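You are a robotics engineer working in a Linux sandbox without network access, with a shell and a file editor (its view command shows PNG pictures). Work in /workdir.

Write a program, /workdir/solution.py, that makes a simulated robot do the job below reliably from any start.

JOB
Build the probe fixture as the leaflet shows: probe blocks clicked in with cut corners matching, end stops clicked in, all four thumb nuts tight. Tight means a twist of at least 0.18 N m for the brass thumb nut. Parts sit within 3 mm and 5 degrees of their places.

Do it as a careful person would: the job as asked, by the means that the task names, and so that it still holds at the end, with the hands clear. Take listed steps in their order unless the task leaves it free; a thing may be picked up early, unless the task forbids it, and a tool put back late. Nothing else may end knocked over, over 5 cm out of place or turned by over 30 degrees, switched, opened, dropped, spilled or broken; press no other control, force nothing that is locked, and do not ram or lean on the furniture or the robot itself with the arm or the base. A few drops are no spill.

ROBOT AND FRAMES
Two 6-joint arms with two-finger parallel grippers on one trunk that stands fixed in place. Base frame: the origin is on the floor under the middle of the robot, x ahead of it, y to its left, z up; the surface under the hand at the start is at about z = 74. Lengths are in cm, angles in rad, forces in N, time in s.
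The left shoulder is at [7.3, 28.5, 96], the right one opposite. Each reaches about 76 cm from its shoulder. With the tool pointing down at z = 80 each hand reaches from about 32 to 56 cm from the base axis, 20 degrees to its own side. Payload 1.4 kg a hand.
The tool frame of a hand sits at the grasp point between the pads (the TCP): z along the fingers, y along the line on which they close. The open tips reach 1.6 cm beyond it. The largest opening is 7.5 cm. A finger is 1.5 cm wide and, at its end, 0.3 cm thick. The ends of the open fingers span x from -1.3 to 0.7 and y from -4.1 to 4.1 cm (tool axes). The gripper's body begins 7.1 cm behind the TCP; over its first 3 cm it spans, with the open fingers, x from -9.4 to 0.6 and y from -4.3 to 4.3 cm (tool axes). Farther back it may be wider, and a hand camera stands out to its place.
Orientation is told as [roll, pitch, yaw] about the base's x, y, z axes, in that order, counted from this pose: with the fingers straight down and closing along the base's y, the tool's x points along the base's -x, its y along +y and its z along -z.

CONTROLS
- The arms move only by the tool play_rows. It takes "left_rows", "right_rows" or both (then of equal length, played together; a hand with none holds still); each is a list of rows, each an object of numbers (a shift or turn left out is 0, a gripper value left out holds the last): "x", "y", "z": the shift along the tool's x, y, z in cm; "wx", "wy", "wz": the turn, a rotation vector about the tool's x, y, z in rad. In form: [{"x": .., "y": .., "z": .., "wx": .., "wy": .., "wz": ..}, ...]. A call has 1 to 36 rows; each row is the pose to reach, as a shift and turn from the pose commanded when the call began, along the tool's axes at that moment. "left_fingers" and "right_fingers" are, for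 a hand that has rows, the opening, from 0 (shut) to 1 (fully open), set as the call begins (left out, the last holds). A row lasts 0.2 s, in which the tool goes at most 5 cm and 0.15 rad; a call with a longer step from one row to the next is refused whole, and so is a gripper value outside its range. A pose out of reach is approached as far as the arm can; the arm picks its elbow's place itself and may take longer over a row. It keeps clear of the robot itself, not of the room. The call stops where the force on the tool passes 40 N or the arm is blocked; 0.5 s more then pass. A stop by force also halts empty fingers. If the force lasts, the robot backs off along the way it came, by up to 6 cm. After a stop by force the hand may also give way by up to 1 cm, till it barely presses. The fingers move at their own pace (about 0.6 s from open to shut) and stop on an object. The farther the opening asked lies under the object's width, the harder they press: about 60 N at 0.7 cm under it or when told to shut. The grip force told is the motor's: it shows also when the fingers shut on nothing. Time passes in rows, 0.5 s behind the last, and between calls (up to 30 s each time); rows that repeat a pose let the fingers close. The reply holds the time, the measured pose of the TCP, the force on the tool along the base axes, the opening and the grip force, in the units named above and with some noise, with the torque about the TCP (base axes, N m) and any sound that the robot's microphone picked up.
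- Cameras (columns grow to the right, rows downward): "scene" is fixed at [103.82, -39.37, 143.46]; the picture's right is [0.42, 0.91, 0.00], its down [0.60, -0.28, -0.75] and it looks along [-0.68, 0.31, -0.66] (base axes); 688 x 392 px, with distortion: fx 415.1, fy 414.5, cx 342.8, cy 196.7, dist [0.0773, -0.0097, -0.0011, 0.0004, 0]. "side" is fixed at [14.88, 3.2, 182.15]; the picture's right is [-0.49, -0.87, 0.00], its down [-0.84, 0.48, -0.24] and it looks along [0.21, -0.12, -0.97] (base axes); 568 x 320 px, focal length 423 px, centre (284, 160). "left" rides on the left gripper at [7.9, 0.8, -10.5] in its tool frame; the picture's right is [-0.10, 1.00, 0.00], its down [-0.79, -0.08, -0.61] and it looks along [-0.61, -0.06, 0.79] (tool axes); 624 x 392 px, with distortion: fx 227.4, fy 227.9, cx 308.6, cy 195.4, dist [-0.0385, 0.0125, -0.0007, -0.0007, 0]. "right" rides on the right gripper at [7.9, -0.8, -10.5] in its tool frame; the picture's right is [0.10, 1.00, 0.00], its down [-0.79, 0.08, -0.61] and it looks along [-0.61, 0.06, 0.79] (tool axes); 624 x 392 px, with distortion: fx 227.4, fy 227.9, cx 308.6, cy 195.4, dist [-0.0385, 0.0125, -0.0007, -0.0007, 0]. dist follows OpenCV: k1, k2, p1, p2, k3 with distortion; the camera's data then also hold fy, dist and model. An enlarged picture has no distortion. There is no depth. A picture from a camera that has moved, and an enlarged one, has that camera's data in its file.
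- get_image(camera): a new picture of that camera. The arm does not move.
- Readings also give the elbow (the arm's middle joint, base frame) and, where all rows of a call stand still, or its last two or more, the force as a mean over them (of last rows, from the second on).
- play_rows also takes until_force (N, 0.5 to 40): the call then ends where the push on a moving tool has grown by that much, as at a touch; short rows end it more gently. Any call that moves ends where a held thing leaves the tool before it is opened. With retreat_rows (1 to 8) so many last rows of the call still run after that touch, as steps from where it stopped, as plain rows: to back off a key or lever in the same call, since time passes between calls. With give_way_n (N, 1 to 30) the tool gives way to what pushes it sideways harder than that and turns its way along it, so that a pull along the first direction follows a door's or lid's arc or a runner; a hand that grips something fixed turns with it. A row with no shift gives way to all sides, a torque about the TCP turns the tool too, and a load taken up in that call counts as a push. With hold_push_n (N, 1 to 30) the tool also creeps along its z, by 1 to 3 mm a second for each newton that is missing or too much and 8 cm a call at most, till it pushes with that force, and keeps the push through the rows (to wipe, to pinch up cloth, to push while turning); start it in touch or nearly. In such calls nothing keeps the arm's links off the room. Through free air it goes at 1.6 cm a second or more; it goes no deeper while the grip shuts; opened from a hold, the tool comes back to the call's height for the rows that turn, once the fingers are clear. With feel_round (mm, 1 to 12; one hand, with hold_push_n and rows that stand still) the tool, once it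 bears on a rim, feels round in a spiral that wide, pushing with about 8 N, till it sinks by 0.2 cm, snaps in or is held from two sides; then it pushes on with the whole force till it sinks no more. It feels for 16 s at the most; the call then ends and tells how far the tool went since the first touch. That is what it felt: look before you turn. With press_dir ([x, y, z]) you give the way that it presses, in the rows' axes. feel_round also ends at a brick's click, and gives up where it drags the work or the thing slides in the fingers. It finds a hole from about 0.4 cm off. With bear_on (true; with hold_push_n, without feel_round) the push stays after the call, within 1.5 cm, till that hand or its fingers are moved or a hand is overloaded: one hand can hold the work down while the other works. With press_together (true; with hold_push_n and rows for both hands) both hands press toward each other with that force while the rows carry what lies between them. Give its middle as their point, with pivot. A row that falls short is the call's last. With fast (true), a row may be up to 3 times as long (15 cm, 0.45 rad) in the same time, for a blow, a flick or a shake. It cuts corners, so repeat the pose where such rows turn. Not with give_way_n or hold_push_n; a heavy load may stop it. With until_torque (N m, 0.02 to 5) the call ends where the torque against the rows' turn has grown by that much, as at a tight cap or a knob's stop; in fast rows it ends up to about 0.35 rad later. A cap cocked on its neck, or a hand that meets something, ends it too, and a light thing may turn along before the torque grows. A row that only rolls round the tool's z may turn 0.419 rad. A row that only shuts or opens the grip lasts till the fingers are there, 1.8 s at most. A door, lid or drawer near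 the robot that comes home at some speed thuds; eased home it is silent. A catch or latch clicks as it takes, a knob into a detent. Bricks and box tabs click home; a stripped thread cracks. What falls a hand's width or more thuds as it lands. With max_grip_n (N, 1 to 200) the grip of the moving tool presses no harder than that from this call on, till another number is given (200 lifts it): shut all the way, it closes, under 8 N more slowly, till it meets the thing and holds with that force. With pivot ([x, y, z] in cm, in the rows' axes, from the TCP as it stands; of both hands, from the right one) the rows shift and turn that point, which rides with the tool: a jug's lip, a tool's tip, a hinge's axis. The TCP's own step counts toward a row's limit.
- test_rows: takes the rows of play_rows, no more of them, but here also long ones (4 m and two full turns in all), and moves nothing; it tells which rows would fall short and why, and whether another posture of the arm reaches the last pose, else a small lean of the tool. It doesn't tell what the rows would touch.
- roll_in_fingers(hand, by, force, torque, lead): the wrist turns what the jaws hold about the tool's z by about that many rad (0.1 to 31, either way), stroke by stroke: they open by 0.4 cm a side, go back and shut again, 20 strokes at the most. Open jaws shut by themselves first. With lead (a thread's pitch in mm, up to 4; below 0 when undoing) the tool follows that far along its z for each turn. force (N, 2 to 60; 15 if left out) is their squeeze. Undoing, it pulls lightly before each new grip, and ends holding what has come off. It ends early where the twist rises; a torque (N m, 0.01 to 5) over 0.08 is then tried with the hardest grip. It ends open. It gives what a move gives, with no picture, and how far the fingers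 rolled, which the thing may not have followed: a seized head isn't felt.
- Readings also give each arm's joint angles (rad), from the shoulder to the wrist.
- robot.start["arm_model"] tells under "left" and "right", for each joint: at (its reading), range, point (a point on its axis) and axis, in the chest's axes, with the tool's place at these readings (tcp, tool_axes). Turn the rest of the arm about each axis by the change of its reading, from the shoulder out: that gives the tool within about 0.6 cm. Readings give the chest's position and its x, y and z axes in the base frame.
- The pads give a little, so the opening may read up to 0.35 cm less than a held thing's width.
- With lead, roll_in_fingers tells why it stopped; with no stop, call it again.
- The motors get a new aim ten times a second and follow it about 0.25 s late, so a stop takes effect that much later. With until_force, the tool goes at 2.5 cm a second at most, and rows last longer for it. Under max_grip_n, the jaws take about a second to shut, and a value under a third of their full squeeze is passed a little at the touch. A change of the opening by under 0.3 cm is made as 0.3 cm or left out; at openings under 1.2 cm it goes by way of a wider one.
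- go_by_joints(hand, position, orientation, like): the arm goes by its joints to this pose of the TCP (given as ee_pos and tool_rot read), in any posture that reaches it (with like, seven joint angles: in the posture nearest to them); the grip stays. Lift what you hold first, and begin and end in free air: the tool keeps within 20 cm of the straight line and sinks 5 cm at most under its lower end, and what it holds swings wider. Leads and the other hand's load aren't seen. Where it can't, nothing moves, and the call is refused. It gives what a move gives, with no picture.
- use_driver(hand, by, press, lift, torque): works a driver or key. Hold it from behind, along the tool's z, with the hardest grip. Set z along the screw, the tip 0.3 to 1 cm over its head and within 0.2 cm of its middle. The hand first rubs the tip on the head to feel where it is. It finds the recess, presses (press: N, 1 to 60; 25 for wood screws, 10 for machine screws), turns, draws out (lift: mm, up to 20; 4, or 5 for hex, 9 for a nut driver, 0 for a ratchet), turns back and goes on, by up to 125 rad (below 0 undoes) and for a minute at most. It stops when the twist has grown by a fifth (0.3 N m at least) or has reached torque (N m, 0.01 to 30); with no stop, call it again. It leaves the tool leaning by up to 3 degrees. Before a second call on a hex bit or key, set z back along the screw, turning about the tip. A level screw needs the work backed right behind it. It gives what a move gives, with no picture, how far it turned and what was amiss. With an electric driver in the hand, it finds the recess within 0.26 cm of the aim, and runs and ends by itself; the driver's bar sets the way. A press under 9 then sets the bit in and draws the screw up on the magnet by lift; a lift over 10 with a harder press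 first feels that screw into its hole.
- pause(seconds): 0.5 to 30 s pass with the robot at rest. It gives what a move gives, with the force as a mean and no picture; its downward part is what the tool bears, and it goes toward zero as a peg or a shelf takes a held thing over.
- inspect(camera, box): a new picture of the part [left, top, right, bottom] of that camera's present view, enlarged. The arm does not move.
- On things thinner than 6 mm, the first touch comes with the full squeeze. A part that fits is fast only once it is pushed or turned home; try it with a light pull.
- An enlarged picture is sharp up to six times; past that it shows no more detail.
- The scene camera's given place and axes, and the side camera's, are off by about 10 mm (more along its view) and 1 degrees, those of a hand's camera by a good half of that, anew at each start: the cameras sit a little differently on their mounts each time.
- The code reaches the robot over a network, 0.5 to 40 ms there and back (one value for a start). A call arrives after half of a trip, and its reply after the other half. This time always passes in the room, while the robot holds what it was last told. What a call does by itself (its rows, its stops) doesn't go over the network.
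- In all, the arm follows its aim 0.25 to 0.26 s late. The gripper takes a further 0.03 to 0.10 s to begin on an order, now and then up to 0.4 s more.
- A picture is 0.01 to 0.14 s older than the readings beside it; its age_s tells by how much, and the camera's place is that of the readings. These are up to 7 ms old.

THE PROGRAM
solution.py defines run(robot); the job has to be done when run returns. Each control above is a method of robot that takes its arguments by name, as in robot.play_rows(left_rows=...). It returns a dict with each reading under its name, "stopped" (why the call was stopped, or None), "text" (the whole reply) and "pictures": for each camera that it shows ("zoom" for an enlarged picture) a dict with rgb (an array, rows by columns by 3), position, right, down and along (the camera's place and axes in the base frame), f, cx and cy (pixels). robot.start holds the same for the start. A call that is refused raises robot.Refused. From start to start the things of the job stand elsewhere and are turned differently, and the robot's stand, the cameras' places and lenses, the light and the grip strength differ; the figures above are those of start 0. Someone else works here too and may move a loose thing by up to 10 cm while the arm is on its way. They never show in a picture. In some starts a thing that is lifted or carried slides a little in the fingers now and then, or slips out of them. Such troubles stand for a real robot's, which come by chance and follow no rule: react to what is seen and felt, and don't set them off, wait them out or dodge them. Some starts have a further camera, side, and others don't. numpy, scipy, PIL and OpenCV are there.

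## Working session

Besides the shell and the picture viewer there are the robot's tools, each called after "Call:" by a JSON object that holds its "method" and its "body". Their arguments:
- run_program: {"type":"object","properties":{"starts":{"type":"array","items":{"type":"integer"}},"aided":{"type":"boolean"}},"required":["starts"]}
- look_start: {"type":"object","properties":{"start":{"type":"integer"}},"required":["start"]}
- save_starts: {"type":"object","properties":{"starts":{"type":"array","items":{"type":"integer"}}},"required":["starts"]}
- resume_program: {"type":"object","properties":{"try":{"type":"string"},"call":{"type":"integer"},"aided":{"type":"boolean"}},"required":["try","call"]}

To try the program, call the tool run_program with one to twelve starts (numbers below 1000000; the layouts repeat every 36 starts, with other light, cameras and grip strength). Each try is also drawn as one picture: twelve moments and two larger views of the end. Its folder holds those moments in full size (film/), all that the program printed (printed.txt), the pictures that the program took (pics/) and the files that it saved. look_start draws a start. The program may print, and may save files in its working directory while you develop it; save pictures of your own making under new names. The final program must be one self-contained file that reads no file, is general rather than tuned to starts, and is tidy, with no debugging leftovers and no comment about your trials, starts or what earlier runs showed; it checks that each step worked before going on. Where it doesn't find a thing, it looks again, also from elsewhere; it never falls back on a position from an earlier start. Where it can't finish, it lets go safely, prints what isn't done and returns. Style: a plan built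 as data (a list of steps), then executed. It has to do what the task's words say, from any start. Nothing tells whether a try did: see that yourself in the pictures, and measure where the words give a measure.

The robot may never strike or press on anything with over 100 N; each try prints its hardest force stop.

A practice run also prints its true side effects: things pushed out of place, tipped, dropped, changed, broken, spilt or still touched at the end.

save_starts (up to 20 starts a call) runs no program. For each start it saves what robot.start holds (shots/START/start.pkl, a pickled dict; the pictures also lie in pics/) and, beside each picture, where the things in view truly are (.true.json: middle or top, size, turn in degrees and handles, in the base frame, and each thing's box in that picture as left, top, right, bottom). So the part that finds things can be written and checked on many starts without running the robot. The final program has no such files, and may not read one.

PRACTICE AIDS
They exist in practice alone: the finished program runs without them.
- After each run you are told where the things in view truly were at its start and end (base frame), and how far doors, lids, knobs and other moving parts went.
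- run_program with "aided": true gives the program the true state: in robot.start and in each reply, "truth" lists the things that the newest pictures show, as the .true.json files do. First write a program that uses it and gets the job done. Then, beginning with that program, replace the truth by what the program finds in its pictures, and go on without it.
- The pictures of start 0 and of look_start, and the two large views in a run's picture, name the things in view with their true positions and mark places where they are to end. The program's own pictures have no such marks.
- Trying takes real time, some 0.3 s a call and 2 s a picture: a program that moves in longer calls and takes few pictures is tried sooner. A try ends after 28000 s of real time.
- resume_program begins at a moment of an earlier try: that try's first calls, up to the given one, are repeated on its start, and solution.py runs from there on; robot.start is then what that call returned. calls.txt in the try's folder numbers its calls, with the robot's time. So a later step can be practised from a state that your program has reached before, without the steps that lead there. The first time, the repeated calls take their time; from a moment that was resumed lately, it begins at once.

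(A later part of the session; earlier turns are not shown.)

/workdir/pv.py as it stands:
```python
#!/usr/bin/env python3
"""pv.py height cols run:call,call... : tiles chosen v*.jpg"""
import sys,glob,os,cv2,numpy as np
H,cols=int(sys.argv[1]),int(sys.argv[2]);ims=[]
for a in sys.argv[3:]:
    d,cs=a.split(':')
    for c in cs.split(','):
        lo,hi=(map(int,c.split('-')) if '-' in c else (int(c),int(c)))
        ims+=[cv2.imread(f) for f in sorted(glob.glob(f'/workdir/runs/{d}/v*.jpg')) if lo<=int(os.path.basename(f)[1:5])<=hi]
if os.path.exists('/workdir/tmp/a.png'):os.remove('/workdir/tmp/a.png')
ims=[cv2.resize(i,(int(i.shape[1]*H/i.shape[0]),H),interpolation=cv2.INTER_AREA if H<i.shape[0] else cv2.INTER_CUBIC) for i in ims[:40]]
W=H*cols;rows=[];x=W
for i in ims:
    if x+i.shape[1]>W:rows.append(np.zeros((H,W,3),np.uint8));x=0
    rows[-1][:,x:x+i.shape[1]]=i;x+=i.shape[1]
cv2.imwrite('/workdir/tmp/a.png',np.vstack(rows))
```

```bash
cd /workdir && ./pv.py 270 6 033_start12:96-106 033_start16:803-809 033_start22:264-274 033_start25:415-423
```

```text
(no output)
```

View /workdir/tmp/a.png

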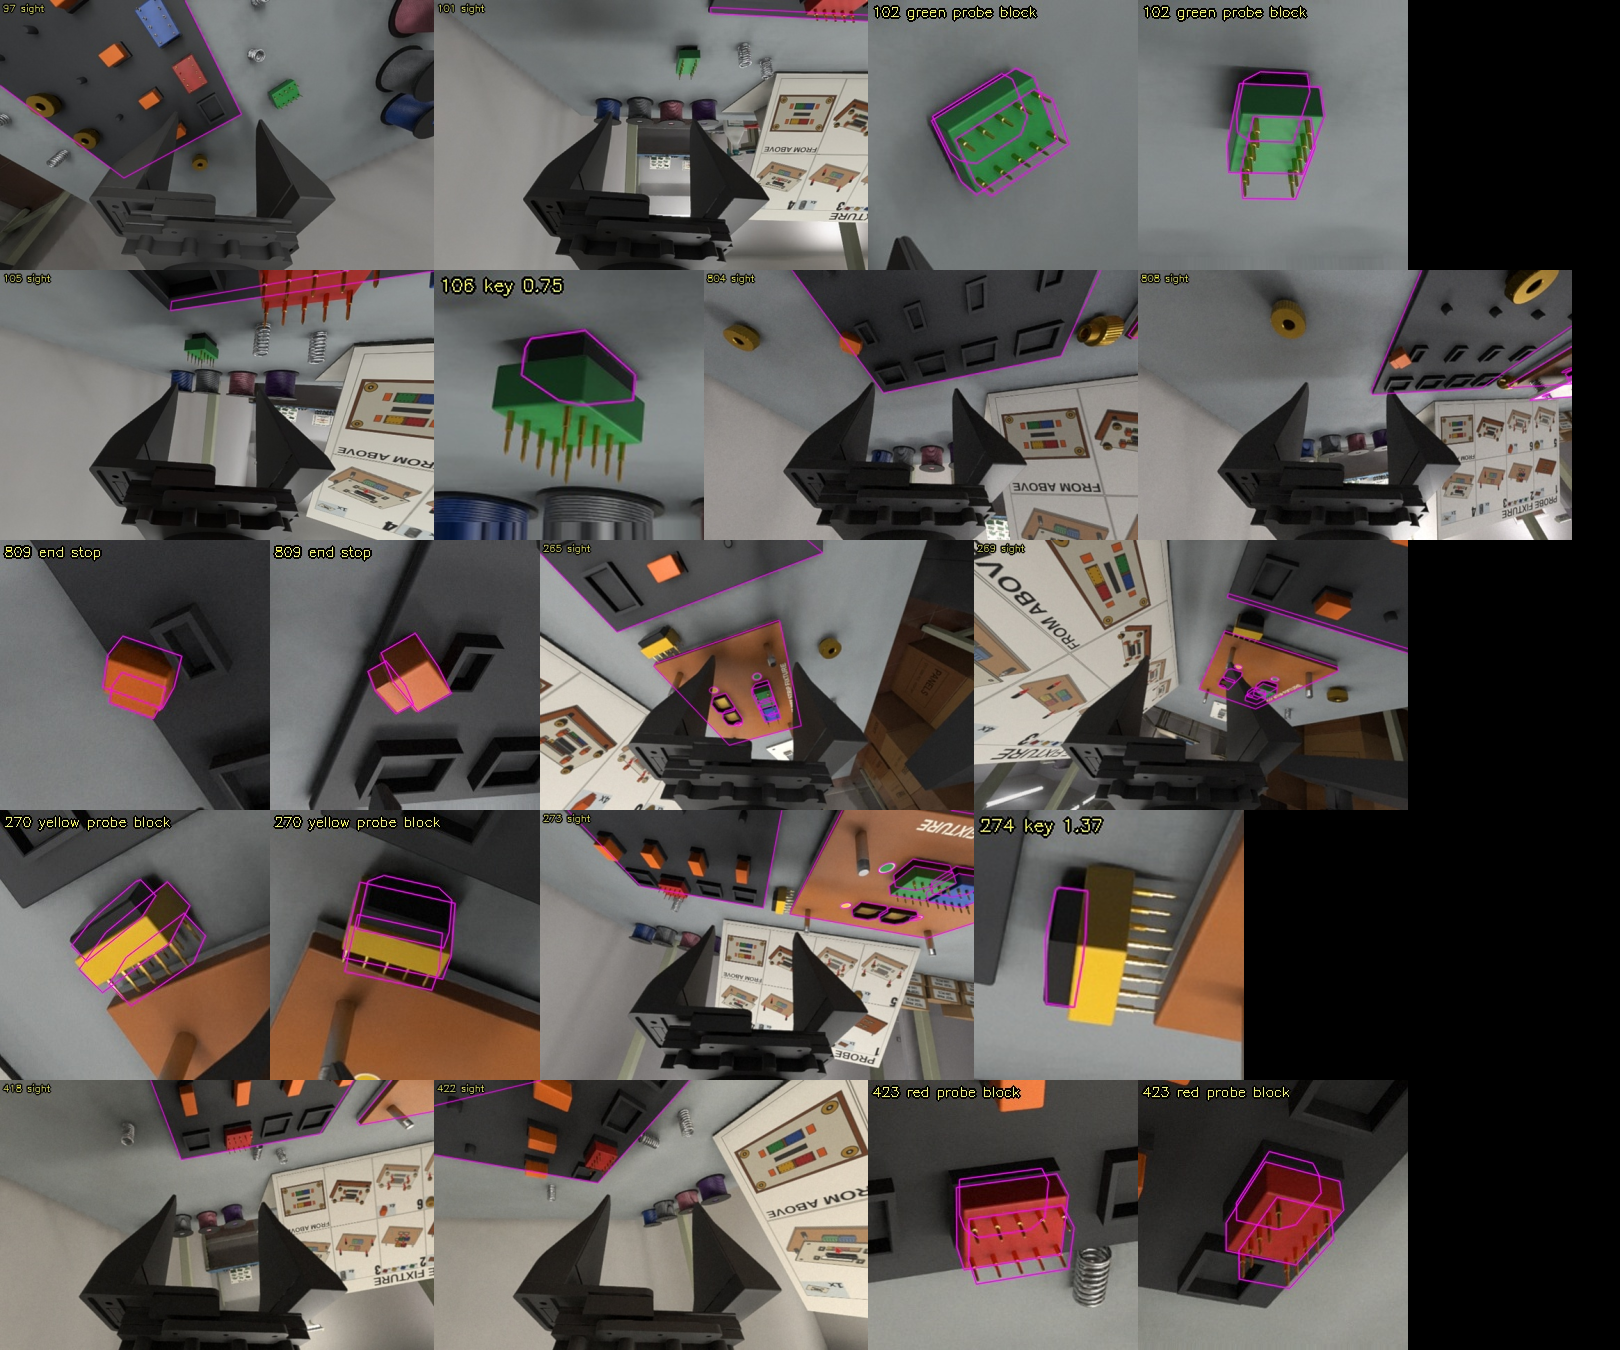

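```bash
cd /workdir && ls && wc -l src/*.py && cat exp/stop.py exp/full.py && cat exp/dev.py exp/dev2.py && cat lib.py
```

```text
__pycache__
build.sh
exp
lg
lib.py
mont.py
old
pics
pv.py
runs
shots
show.py
solution.py
src
start0
tmp
   177 src/a_geometry.py
    66 src/b_shapes.py
   280 src/c_vision.py
   362 src/d_arm.py
   107 src/e_room.py
   171 src/f_board.py
   332 src/g_parts.py
   330 src/h_cell.py
   156 src/i_grasps.py
   403 src/j_skills.py
    81 src/k_plan.py
  2465 total
STOP_AT = 13
ATTEMPTS = 5
PLAN = PLAN[:9] + PLAN[13:] + PLAN[9:13]

_run0 = run
def run(robot):
    robot = dev(robot)
    try: _run0(robot)
    except SystemExit0: pass
    except Exception: print(traceback.format_exc()[-1200:]); log(traceback.format_exc())


import pickle, time, os, sys, traceback
np.set_printoptions(precision=2, suppress=True, linewidth=200)
_LOG = open('log.txt', 'a', buffering=1)
class Rec:
    """records calls for offline replay"""
    def __init__(s, robot):
        s._r = robot; s.start = robot.start; s.Refused = robot.Refused; s.n = 0; s.t = robot.start.get('t', 0)
        s._f = open('rec.pkl', 'wb'); s._dump(('start', {}, robot.start)); s.npic = 0
    def _dump(s, item):
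        name, kw, r = item
        if isinstance(r, dict):
            r = dict(r); r['pictures'] = {k: {**v, 'rgb': cv2.imencode('.png', v['rgb'])[1]} for k, v in (r.get('pictures') or {}).items()}
        pickle.dump((name, kw, r), s._f); s._f.flush()
    def __getattr__(s, name):
        def call(**kw):
            s.n += 1
            try: r = getattr(s._r, name)(**kw)
            except s.Refused as e:
                s._dump((name, kw, str(e))); raise
            s._dump((name, kw, r)); s.t = r.get('t', s.t)
            return r
        return call
_ROBOT = [None]
def log(*a):
    r = _ROBOT[0]
    print(f'[{r.n} {r.t:.0f}s]' if r else '', *a, file=_LOG)
def dev(robot):
    _ROBOT[0] = robot if 'npic' in vars(robot) else Rec(robot)
    return _ROBOT[0]
def keep(name, obj):
    pickle.dump(obj, open(name + '.pkl', 'wb'))
def packpic(p, **kw):
    return dict(rgb=p.rgb, f=p.f, cx=p.centre[0] + .5, cy=p.centre[1] + .5, T=p.T, **kw)
def _kinds(): return BLOCKS + [SPRINGS, NUTS, STOPS]
def snap(state, tag):
    class P(pickle.Pickler):
        def persistent_id(s, o):
            if isinstance(o, Rec): return 'robot'
            if isinstance(o, Kind): return 'kind:' + o.name
            if isinstance(o, type) and globals().get(o.__name__) is o: return 'class:' + o.__name__
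    P(open(f'snap_{tag}.pkl', 'wb')).dump(state)
    log('SNAP', tag, 'call', _ROBOT[0].n)
def restore(robot, path):
    class U(pickle.Unpickler):
        def persistent_load(s, p):
            if p == 'robot': return robot
            return next(k for k in _kinds() if k.name == p[5:]) if p.startswith('kind:') else globals()[p[6:]]
    return U(open('/workdir/runs/' + path, 'rb')).load()

def _kinds(): return BLOCKS + [SPRINGS, NUTS, STOPS, PLATES]
_NP = [0]
import resource
def pics_out(pics, tag, solids=()):
    if not _ROBOT[0]: return
    for pic in pics:
        im = pic.rgb.copy()
        for so in solids:
            so = so[pic.depth(so) > 1]
            if len(so) > 2: cv2.polylines(im, [cv2.convexHull((np.clip(pic.project(so), -3000, 3000) * 16).astype(np.int32))], True, (255, 0, 255), 1, cv2.LINE_AA, 4)
        t = f'{_ROBOT[0].n} {tag}'
        cv2.putText(im, t, (4, 16), 0, .45, (0, 0, 0), 3); cv2.putText(im, t, (4, 16), 0, .45, (255, 255, 0), 1)
        _NP[0] += 1; cv2.imwrite(f'v{_ROBOT[0].n:04d}_{_NP[0]:04d}.jpg', im[..., ::-1])
def checkpoint(cell, k):
    snap(cell, str(k))
    log('CPU', round(time.process_time()), 'wall', round(time.time() - _T0), 'MB', resource.getrusage(0).ru_maxrss // 1024)
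    if k >= STOP_AT: raise SystemExit0()
class SystemExit0(Exception): pass
_T0 = time.time()
STOP_AT = 99
"""offline helpers: exec(open('lib.py').read())"""
import glob,pickle,sys,os,json
for _f in sorted(glob.glob('/workdir/src/[a-z]_*.py')):exec(compile(open(_f).read(),_f,'exec'))
np.set_printoptions(precision=2,suppress=True,linewidth=200)
def log(*a):print(*a)
def records(d):
    f=open(d+'/rec.pkl','rb')
    while True:
        try:n,kw,r=pickle.load(f)
        except Exception:return
        yield n,kw,r
def decode(r):
    if isinstance(r,dict):r={**r,'pictures':{k:{**v,'rgb':cv2.imdecode(v['rgb'],1)} for k,v in r['pictures'].items()}}
    return r
def save(img,name='/workdir/tmp/a.png'):cv2.imwrite(name,np.ascontiguousarray(img[...,::-1]))
def tile(imgs,cols,scale=1):
    imgs=[cv2.resize(i,None,fx=scale,fy=scale,interpolation=cv2.INTER_AREA if scale<1 else cv2.INTER_CUBIC) for i in imgs]
    h=max(i.shape[0] for i in imgs);w=max(i.shape[1] for i in imgs)
    out=np.zeros((h*((len(imgs)+cols-1)//cols),w*cols,3),np.uint8)
    for k,i in enumerate(imgs):out[k//cols*h:k//cols*h+i.shape[0],k%cols*w:k%cols*w+i.shape[1]]=i
    return out
def draw(img,pic,solids,col=(255,0,255),s=1):
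    for so in solids:
        uv=(np.clip(pic.project(so),-3000,3000)+.5)*s-.5
        cv2.polylines(img,[cv2.convexHull((uv*16).astype(np.int32))],True,col,1,cv2.LINE_AA,4)
    return img
def label(img,t):
    cv2.putText(img,str(t),(4,16),0,.5,(0,0,0),3);cv2.putText(img,str(t),(4,16),0,.5,(255,255,0),1);return img
def unpack(d):return Picture(d,d['T'])
def tri(obs):
    A=np.zeros((3,3));b=np.zeros(3);L=[]
    for p,uv in obs:
        d=unit(p.rays(uv));P=np.eye(3)-np.outer(d,d);A+=P;b+=P@p.T[:3,3];L.append((P,p.T[:3,3]))
    X=np.linalg.solve(A,b);return X,round(max(norm(P@(X-o)) for P,o in L),3)
def solve_dims(obs,g0):
    """obs: list of (picture, [(expr, uv)])"""
    from scipy.optimize import least_squares
    names=list(g0);x0=list(g0.values())
    for p,o in obs:
        X=np.array([eval(a,dict(g0)) for a,b in o],float);U=np.array([(np.array(b)-p.centre)/p.f for a,b in o])
        ok,r,t=cv2.solvePnP(X,U,np.eye(3),None,flags=cv2.SOLVEPNP_SQPNP);x0+=[*t.ravel(),*r.ravel()]
    def res(x):
        g=dict(zip(names,x));out=[]
        for k,(p,o) in enumerate(obs):
            c=apply(motion(x[len(names)+6*k:][:6]),[eval(a,g) for a,b in o]);out.append((c[:,:2]/c[:,2:]*p.f+p.centre-[b for a,b in o]).ravel())
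        return np.concatenate(out)
    s=least_squares(res,x0,loss='soft_l1');print({n:round(float(v),2) for n,v in zip(names,s.x)},res(s.x).std().round(2))
def _kinds(): return BLOCKS + [SPRINGS, NUTS, STOPS]
def restore(path,robot=None):
    class U(pickle.Unpickler):
        def persistent_load(s, p):
            if p == 'robot': return robot
            return next(k for k in _kinds() if k.name == p[5:]) if p.startswith('kind:') else globals()[p[6:]]
    return U(open(path, 'rb')).load()
def unpack(d):
    p=Picture(d,d['T'])
    if 'hidden' in d:p.hidden=d['hidden']
    return p
def _kinds(): return BLOCKS + [SPRINGS, NUTS, STOPS, PLATES]
def pics_out(*a,**k):pass
_restore=restore
def restore(path,robot=None):
    c=_restore(path,robot)
    for p in getattr(c,'views',[])+getattr(c,'wides',[])+[a.grip_view for a in getattr(c,'arms',[]) if a.grip_view]:
        if not hasattr(p,'stamp'):p.stamp=object()
    return c
```

```bash
cd /workdir && cat src/e_room.py src/i_grasps.py
```

```text
# ---------------------------------------------------------------- the workplace and free moves

@dataclass(eq=False)
class Thing:
    """Something in the workplace: convex solids in its own frame, and that frame's pose."""
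    name: str
    solids: list
    T: np.ndarray = None
    solid: bool = True      # False for a zone that is merely kept clear of
    marks: list = ()        # shapes, with their channels and contour options, by which a camera finds it
    fixed: bool = False     # whether it is where it is to stay

    def placed(self):
        return [apply(self.T, solid) for solid in self.solids]

    def hides(self, eye, points, grow=-0.015):
        """Whether it lies between the eye and each of the points."""
        back = inv(self.T)
        return np.any([Hull.of(solid).hides(apply(back, eye), apply(back, points), grow) for solid in self.solids], 0)

    def distance(self, points):
        """From points to the boxes (or, for round solids, cylinders) around the solids."""
        local, least = apply(inv(self.T), points), np.inf
        for solid in self.solids:
            low, high = solid.min(0), solid.max(0)
            half, p = (high - low) / 2, np.abs(local - (low + high) / 2)
            if len(solid) > 24:
                p = np.stack([norm(p[..., :2]) - half[0], p[..., 2] - half[2]], -1)
            else:
                p = p - half
            least = np.minimum(least, norm(np.maximum(p, 0)) + np.minimum(p.max(-1), 0))
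        return least


def clearance(things, tools, width, load=None, cap=2.5, table=True):
    """Least gap between the things and the gripper (with a load's points) at each of the tool poses."""
    points, radii = gripper_points(width)
    if load is not None:
        points, radii = np.r_[points, load], np.r_[radii, np.zeros(len(load))]
    world = apply(tools.reshape(-1, 4, 4), points)
    bottoms = world[..., 2] - radii
    gaps = np.minimum(bottoms, cap) if table else np.full(bottoms.shape, cap)
    low, high = (world - radii[:, None]).min(1) - cap, (world + radii[:, None]).max(1) + cap
    for thing in things:
        corners = np.concatenate(thing.placed())
        a, b = corners.min(0), corners.max(0)
        rows, columns = np.nonzero(((low < b) & (high > a)).all(1)[:, None] & (bottoms < b[2] + cap))
        near = ((np.abs(world[rows, columns, :2] - (a + b)[:2] / 2) - (b - a)[:2] / 2).max(-1) < cap + radii[columns])
        rows, columns = rows[near], columns[near]
        gaps[rows, columns] = np.minimum(gaps[rows, columns], thing.distance(world[rows, columns]) - radii[columns])
    return gaps.min(1).reshape(tools.shape[:-2])


def raised(arm, T, rise):
    """A posture above the pose T, drawn toward the shoulder as far as the reach asks for."""
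    inward = unit((arm.model.mount[:3, 3] - T[:3, 3]) * [1, 1, 0])
    q = arm.joints(np.array([shift(*(UP * rise + inward * rise * k)) @ T for k in (0, 0.3, 0.6, 1, 1.5, -0.4)]))
    return q[np.argmax(arm.slack(q) > 0.02)]


def route(arm, things, T, width, load=None, start=None):
    """Postures of a free way to the pose T, from where the arm is or from the pose `start`."""
    start = arm.tool if start is None else start
    first, last = arm.joints(start), arm.joints(T)
    ends = np.maximum(clearance(things, np.array([start, T]), width, load), 0)
    best = (-0.25, None)
    for up, down in ((0, 0), (3, 0), (0, 3), (3, 3), (7, 2), (2, 7), (7, 7), (12, 4), (4, 12), (12, 12), (18, 18)):
        way = [first] + [raised(arm, P, rise) for P, rise in ((start, up), (T, down)) if rise] + [last]
        if (arm.slack(np.array(way[1:])) < 0).any():
            continue
        counts = [int(np.abs(b - a).max() / 0.035) + 3 for a, b in zip(way, way[1:])]
        tools = arm.model.tool(np.concatenate([np.linspace(a, b, n) for a, b, n in zip(way, way[1:], counts)]))
        tools = arm.correction @ tools
        steps = inv(tools[:-1]) @ tools[1:]
        gone = np.r_[0, np.cumsum(norm(steps[:, :3, 3]) + 5 * norm(rotvec(steps[:, :3, :3])))]
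        need = np.minimum(np.minimum(ends[0] + 0.12 * gone, ends[1] + 0.12 * (gone[-1] - gone)), 2.0)
        spare = (clearance(things, tools, width, load) - need).min()
        if spare > -0.05:
            return way[1:]
        best = max(best, (spare, way[1:]), key=lambda option: option[0])
    if best[1] is None:
        raise Trouble("no free way found")
    return best[1]


def tool_turn(yaw, pitch=0.0, roll=0.0):
    """The tool's axes; with a pitch above 0 the fingers point away from the camera's side."""
    return rot_z(yaw) @ rot_y(-np.asarray(pitch)) @ rot_x(roll) @ TOOL_DOWN


def viewpoints(arm, things, target, near, far, rng, margin=2.5, band=(-0.5, -0.17), lean=0.4, steepness=(0.0, 1.0)):
    """Free tool poses, and their postures, from which the camera sees the target in this band of its picture."""
    n = 3000
    heading = math.atan2(*(target - arm.model.mount[:3, 3])[1::-1])
    R = tool_turn(heading + rng.uniform(-2, 2, n), rng.normal(0.1, lean, n), rng.normal(0, 0.3, n))
    rays = unit(np.c_[rng.uniform(-0.6, 0.6, n), rng.uniform(*band, n), np.ones(n)])
    seen_at = apply(arm.model.eye, rays * rng.uniform(near, far, (n, 1)))
    T = pose(R, target - (R @ seen_at[..., None])[..., 0])
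    q = arm.joints(T)
    steep = unit((T @ arm.model.eye)[:, :3, 3] - target)[:, 2]
    keep = np.flatnonzero((arm.slack(q) > 0.12) & (T[:, 2, 3] > margin + 1) & (steep > steepness[0]) & (steep < steepness[1]))[:160]
    if not len(keep):
        return T[keep], q[keep]
    keep = keep[clearance(things, T[keep], MAX_OPENING, None, margin + 0.1) > margin]
    return T[keep], q[keep]


# ---------------------------------------------------------------- planning grasps and regrasps

PITCHES = np.arange(-180, 180, 7.5) * DEG
HOVER = 4.5
WIDE, NARROW = 1.8, 0.7             # how much wider than a part the fingers open


class Holds:
    """The ways to hold a kind of part, by class (closing and pitch) and by the pads' offset."""

    @staticmethod
    @functools.lru_cache(maxsize=None)
    def of(kind):
        return Holds(kind)

    def __init__(self, kind):
        half = np.ptp(kind.solids[kind.main], axis=0) / 2
        yaws, self.pitches = (a.ravel() for a in np.meshgrid(np.array(kind.closings) * DEG, PITCHES, indexing="ij"))
        R = tool_turn(yaws, self.pitches)
        self.widths = (2 * np.abs(R[:, :, 1]) @ half).round(2)
        offsets = np.array([(x, 0, z) for x in (0, -0.3, 0.3, -0.55, 0.55) for z in (0, -0.3, 0.2, 0.4, 0.6)])
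        places = kind.middle + offsets @ np.swapaxes(rot_z(yaws), 1, 2) - (R @ PAD)[:, None]
        self.tools = pose(R[:, None], places)
        grid = np.stack(np.meshgrid(np.linspace(-1, 1, 15) * (not kind.round), 0, np.linspace(-1, 1, 15)), -1).reshape(-1, 3)
        face = (grid @ np.swapaxes(rot_z(yaws), 1, 2) * half)[:, None]
        x, _, z = np.moveaxis(apply(inv(self.tools), face + kind.middle), -1, 0)
        touch = (ramp(z, 1.6, 1.3) * ramp(x, 0.68, 0.35) * ramp(x + 0.5 * (1.6 - z), -0.8, -0.45))[..., None] + 1e-6
        centre = (touch * face).sum(2) / touch.sum(2)
        extent = np.sqrt((touch * (face - centre[:, :, None]) ** 2).sum((2, 3)) / touch.sum((2, 3)))
        self.costs = 2.5 * norm(centre[..., :2]) + 12 * np.maximum(0.42 - extent, 0) + 0.3 * norm(offsets)
        self.costs[(extent < 0.14) | (touch.max((2, 3)) < 0.6)] = np.inf
        if kind is PLATES:
            self.costs[clearance([], shift(z=-PLATE_TOP) @ self.tools, 2.0) < 0.2] = np.inf


def reach_costs(arm, tools, least=0.045):
    """What it costs to have the tool at these poses and above them; infinite if it is out of reach."""
    slack = np.minimum(*(arm.slack(arm.joints(shift(z=z) @ tools)) for z in (0, HOVER)))
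    lean = np.arccos(np.clip(-tools[..., 2, 2], -1, 1))
    return np.where(slack > least, 2.5 * ramp(slack, 0.25, 0.04) ** 2 + 1.5 * lean ** 2, np.inf)


def room_costs(things, tools, width):
    """What it costs that the fingers at these poses have little room to open; and how far they may open."""
    shut, narrow, wide = (clearance(things, tools, width + more, cap=0.5) for more in (0, NARROW, WIDE))
    gaps = np.array([np.minimum(shut, narrow), np.minimum(shut, np.minimum(narrow, wide))])
    costs = np.where(gaps > -0.05, 5 * ramp(gaps, 0.45, -0.05) ** 2, np.inf) + [[0.8], [0]]
    return costs.min(0), width + np.where(costs[1] <= costs[0], WIDE, NARROW)


def hold_costs(arm, kind, poses, things, sweep=0):
    """For each hold, at the best of these poses of the part: its cost, that pose's index, the opening.

    With a sweep, the arm has to reach so many further poses in a row as well.
    """
    holds = Holds.of(kind)
    nominal = poses[:, None] @ holds.tools[:, 0]
    reach = reach_costs(arm, nominal)
    reach = np.max([np.roll(reach, k, 0) for k in range(sweep + 1)], 0)
    reach[np.abs(nominal[..., 2, 1]) > 0.6] = np.inf
    reach[np.isfinite(reach)] += np.where(clearance([], nominal[np.isfinite(reach)], 2.0) > -0.9, 0, np.inf)
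    costs = reach[:, :, None] + np.where(np.isfinite(holds.costs), 0, np.inf)
    openings = np.zeros(costs.shape)
    for width in np.unique(holds.widths):
        i, j, k = np.nonzero(np.isfinite(costs) & (holds.widths == width)[:, None])
        for part in np.array_split(np.arange(len(i)), len(i) // 600 + 1) if len(i) else ():
            index = i[part], j[part], k[part]
            room, openings[index] = room_costs(things, poses[index[0]] @ holds.tools[index[1:]], width)
            costs[index] += room
    best = costs.argmin(0)
    return costs.min(0), best, np.take_along_axis(openings, best[None], 0)[0]


def rested(kind, R, spot):
    """Poses of a part that is turned by R and touches the table, with its middle over the spots."""
    low = (kind.corners @ np.swapaxes(R, -1, -2))[..., 2].min(-1)
    return pose(R, np.asarray(spot) - (R @ kind.middle) * [1, 1, 0] - low[..., None] * UP)


@dataclass
class Move:
    """One pick and put.  `hold` is the tool's pose in the part's frame; without `rest` the part goes to its place."""
    cost: float
    arm: Arm
    start: np.ndarray
    hold: np.ndarray
    width: float
    opening: float
    rest: np.ndarray = None


def plan_move(arms, part, goals, sweep, things, spots, shun):
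    """The first move of the cheapest way to get a part to one of the goal poses, resting it on the table if need be."""
    kind, holds = part.kind, Holds.of(part.kind)
    copies, others = kind.copies(part.T), [thing for thing in things if thing is not part]
    now, which, openings = (np.array(a) for a in zip(*[hold_costs(arm, kind, copies, others) for arm in arms]))
    now = now + holds.costs + np.array([shun(arm, copies[i] @ holds.tools) for arm, i in zip(arms, which)])
    finish = np.array([hold_costs(arm, kind, goals, others, sweep)[0] for arm in arms]) + 1.5 * holds.pitches[:, None] ** 2

    def move(costs):
        index = np.unravel_index(np.argmin(costs), costs.shape)
        return Move(costs[index], arms[index[0]], copies[which[index]], holds.tools[index[1:]], holds.widths[index[1]],
                    openings[index]), index

    direct = move(now + finish)[0]
    if direct.cost < 7 or not len(spots):
        return direct

    # Rests on the table, by side, spot and yaw; `value` is the cost still to come from each.
    sides = [np.eye(3)] + [rot_y(k * math.pi / 2) for k in (1, -1) if kind is not SPRINGS] \
        + [rot_x(k * math.pi / 2) for k in (1, -1) if not kind.round]
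    turns = np.array(ALL_ROUND) @ np.array(sides)[:, None]
    rests = rested(kind, turns[:, None], np.array(spots)[:, None]).reshape(len(sides), -1, 4, 4)
    lows = np.array([clearance([], T @ holds.tools, 2.0, cap=0.5) for T in rests[:, 0]])
    level = np.abs((rests[:, :1] @ holds.tools[:, 0])[..., 2, 1:2]) < 0.1
    table = np.where((lows > 0.05) & level, 5 * ramp(lows, 0.45, -0.05) ** 2, np.inf)
    reach = np.full((len(arms), len(sides), rests.shape[1], len(holds.tools)), np.inf)
    for side, classes in enumerate(np.isfinite(table).any(-1)):
        for a, arm in enumerate(arms):
            reach[a, side][:, classes] = reach_costs(arm, rests[side][:, None] @ holds.tools[classes, 0])
    taking = reach.copy()
    if kind.round:
        taking[:, 0] = reach[:, 0].reshape(len(arms), len(spots), 24, -1).min(2).repeat(24, 1)
    most_tip = 1 if kind is SPRINGS else 3
    onward = finish
    for _ in range(3):
        value = (taking + (table + holds.costs + onward[:, None]).min(-1)[:, :, None]).min((0, 3)) + 3
        putting = (reach + value[:, :, None]).min(2)[..., None] + table
        tipped = np.array([np.roll(putting.reshape(*putting.shape[:2], -1, len(PITCHES), putting.shape[-1]), -tip, 3)
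                           .reshape(putting.shape) + 0.45 * tip ** 2 for tip in range(-most_tip, most_tip + 1)])
        onward = np.minimum(finish, tipped.min((0, 2)))
    detour, (a, c, k) = move(now + tipped.min((0, 2)))
    if direct.cost <= detour.cost:
        return direct
    tip, side = np.unravel_index(np.argmin(tipped[:, a, :, c, k]), (len(tipped), len(sides)))
    c = c - c % len(PITCHES) + (c + tip - most_tip) % len(PITCHES)
    node = np.argmin(reach[a, side, :, c] + value[side])
    R = rests[side, node, :3, :3] @ holds.tools[c, k, :3, :3] @ detour.hold[:3, :3].T
    return replace(detour, rest=rested(kind, R, spots[node // 24]))


def plan_press(arms, part, things):
    """The grasp of a part that stands in its place in which an arm gives way the least under a push."""
    holds, copies, moves = Holds.of(part.kind), part.kind.copies(part.T), []
    for arm in arms:
        costs, which, openings = hold_costs(arm, part.kind, copies, things)
        give = np.abs(arm.lead_for(arm.joints(copies[which] @ holds.tools), 30 * UP, part.middle)).max(-1)
        costs = np.nan_to_num(costs + holds.costs + 60 * give, nan=np.inf, posinf=np.inf)
        index = np.unravel_index(costs.argmin(), costs.shape)
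        moves.append(Move(costs[index], arm, copies[which[index]], holds.tools[index], holds.widths[index[0]], openings[index]))
    move = min(moves, key=lambda move: move.cost)
    if not np.isfinite(move.cost):
        raise Trouble(f"the {part.name} can't be reached for pressing")
    return move
```

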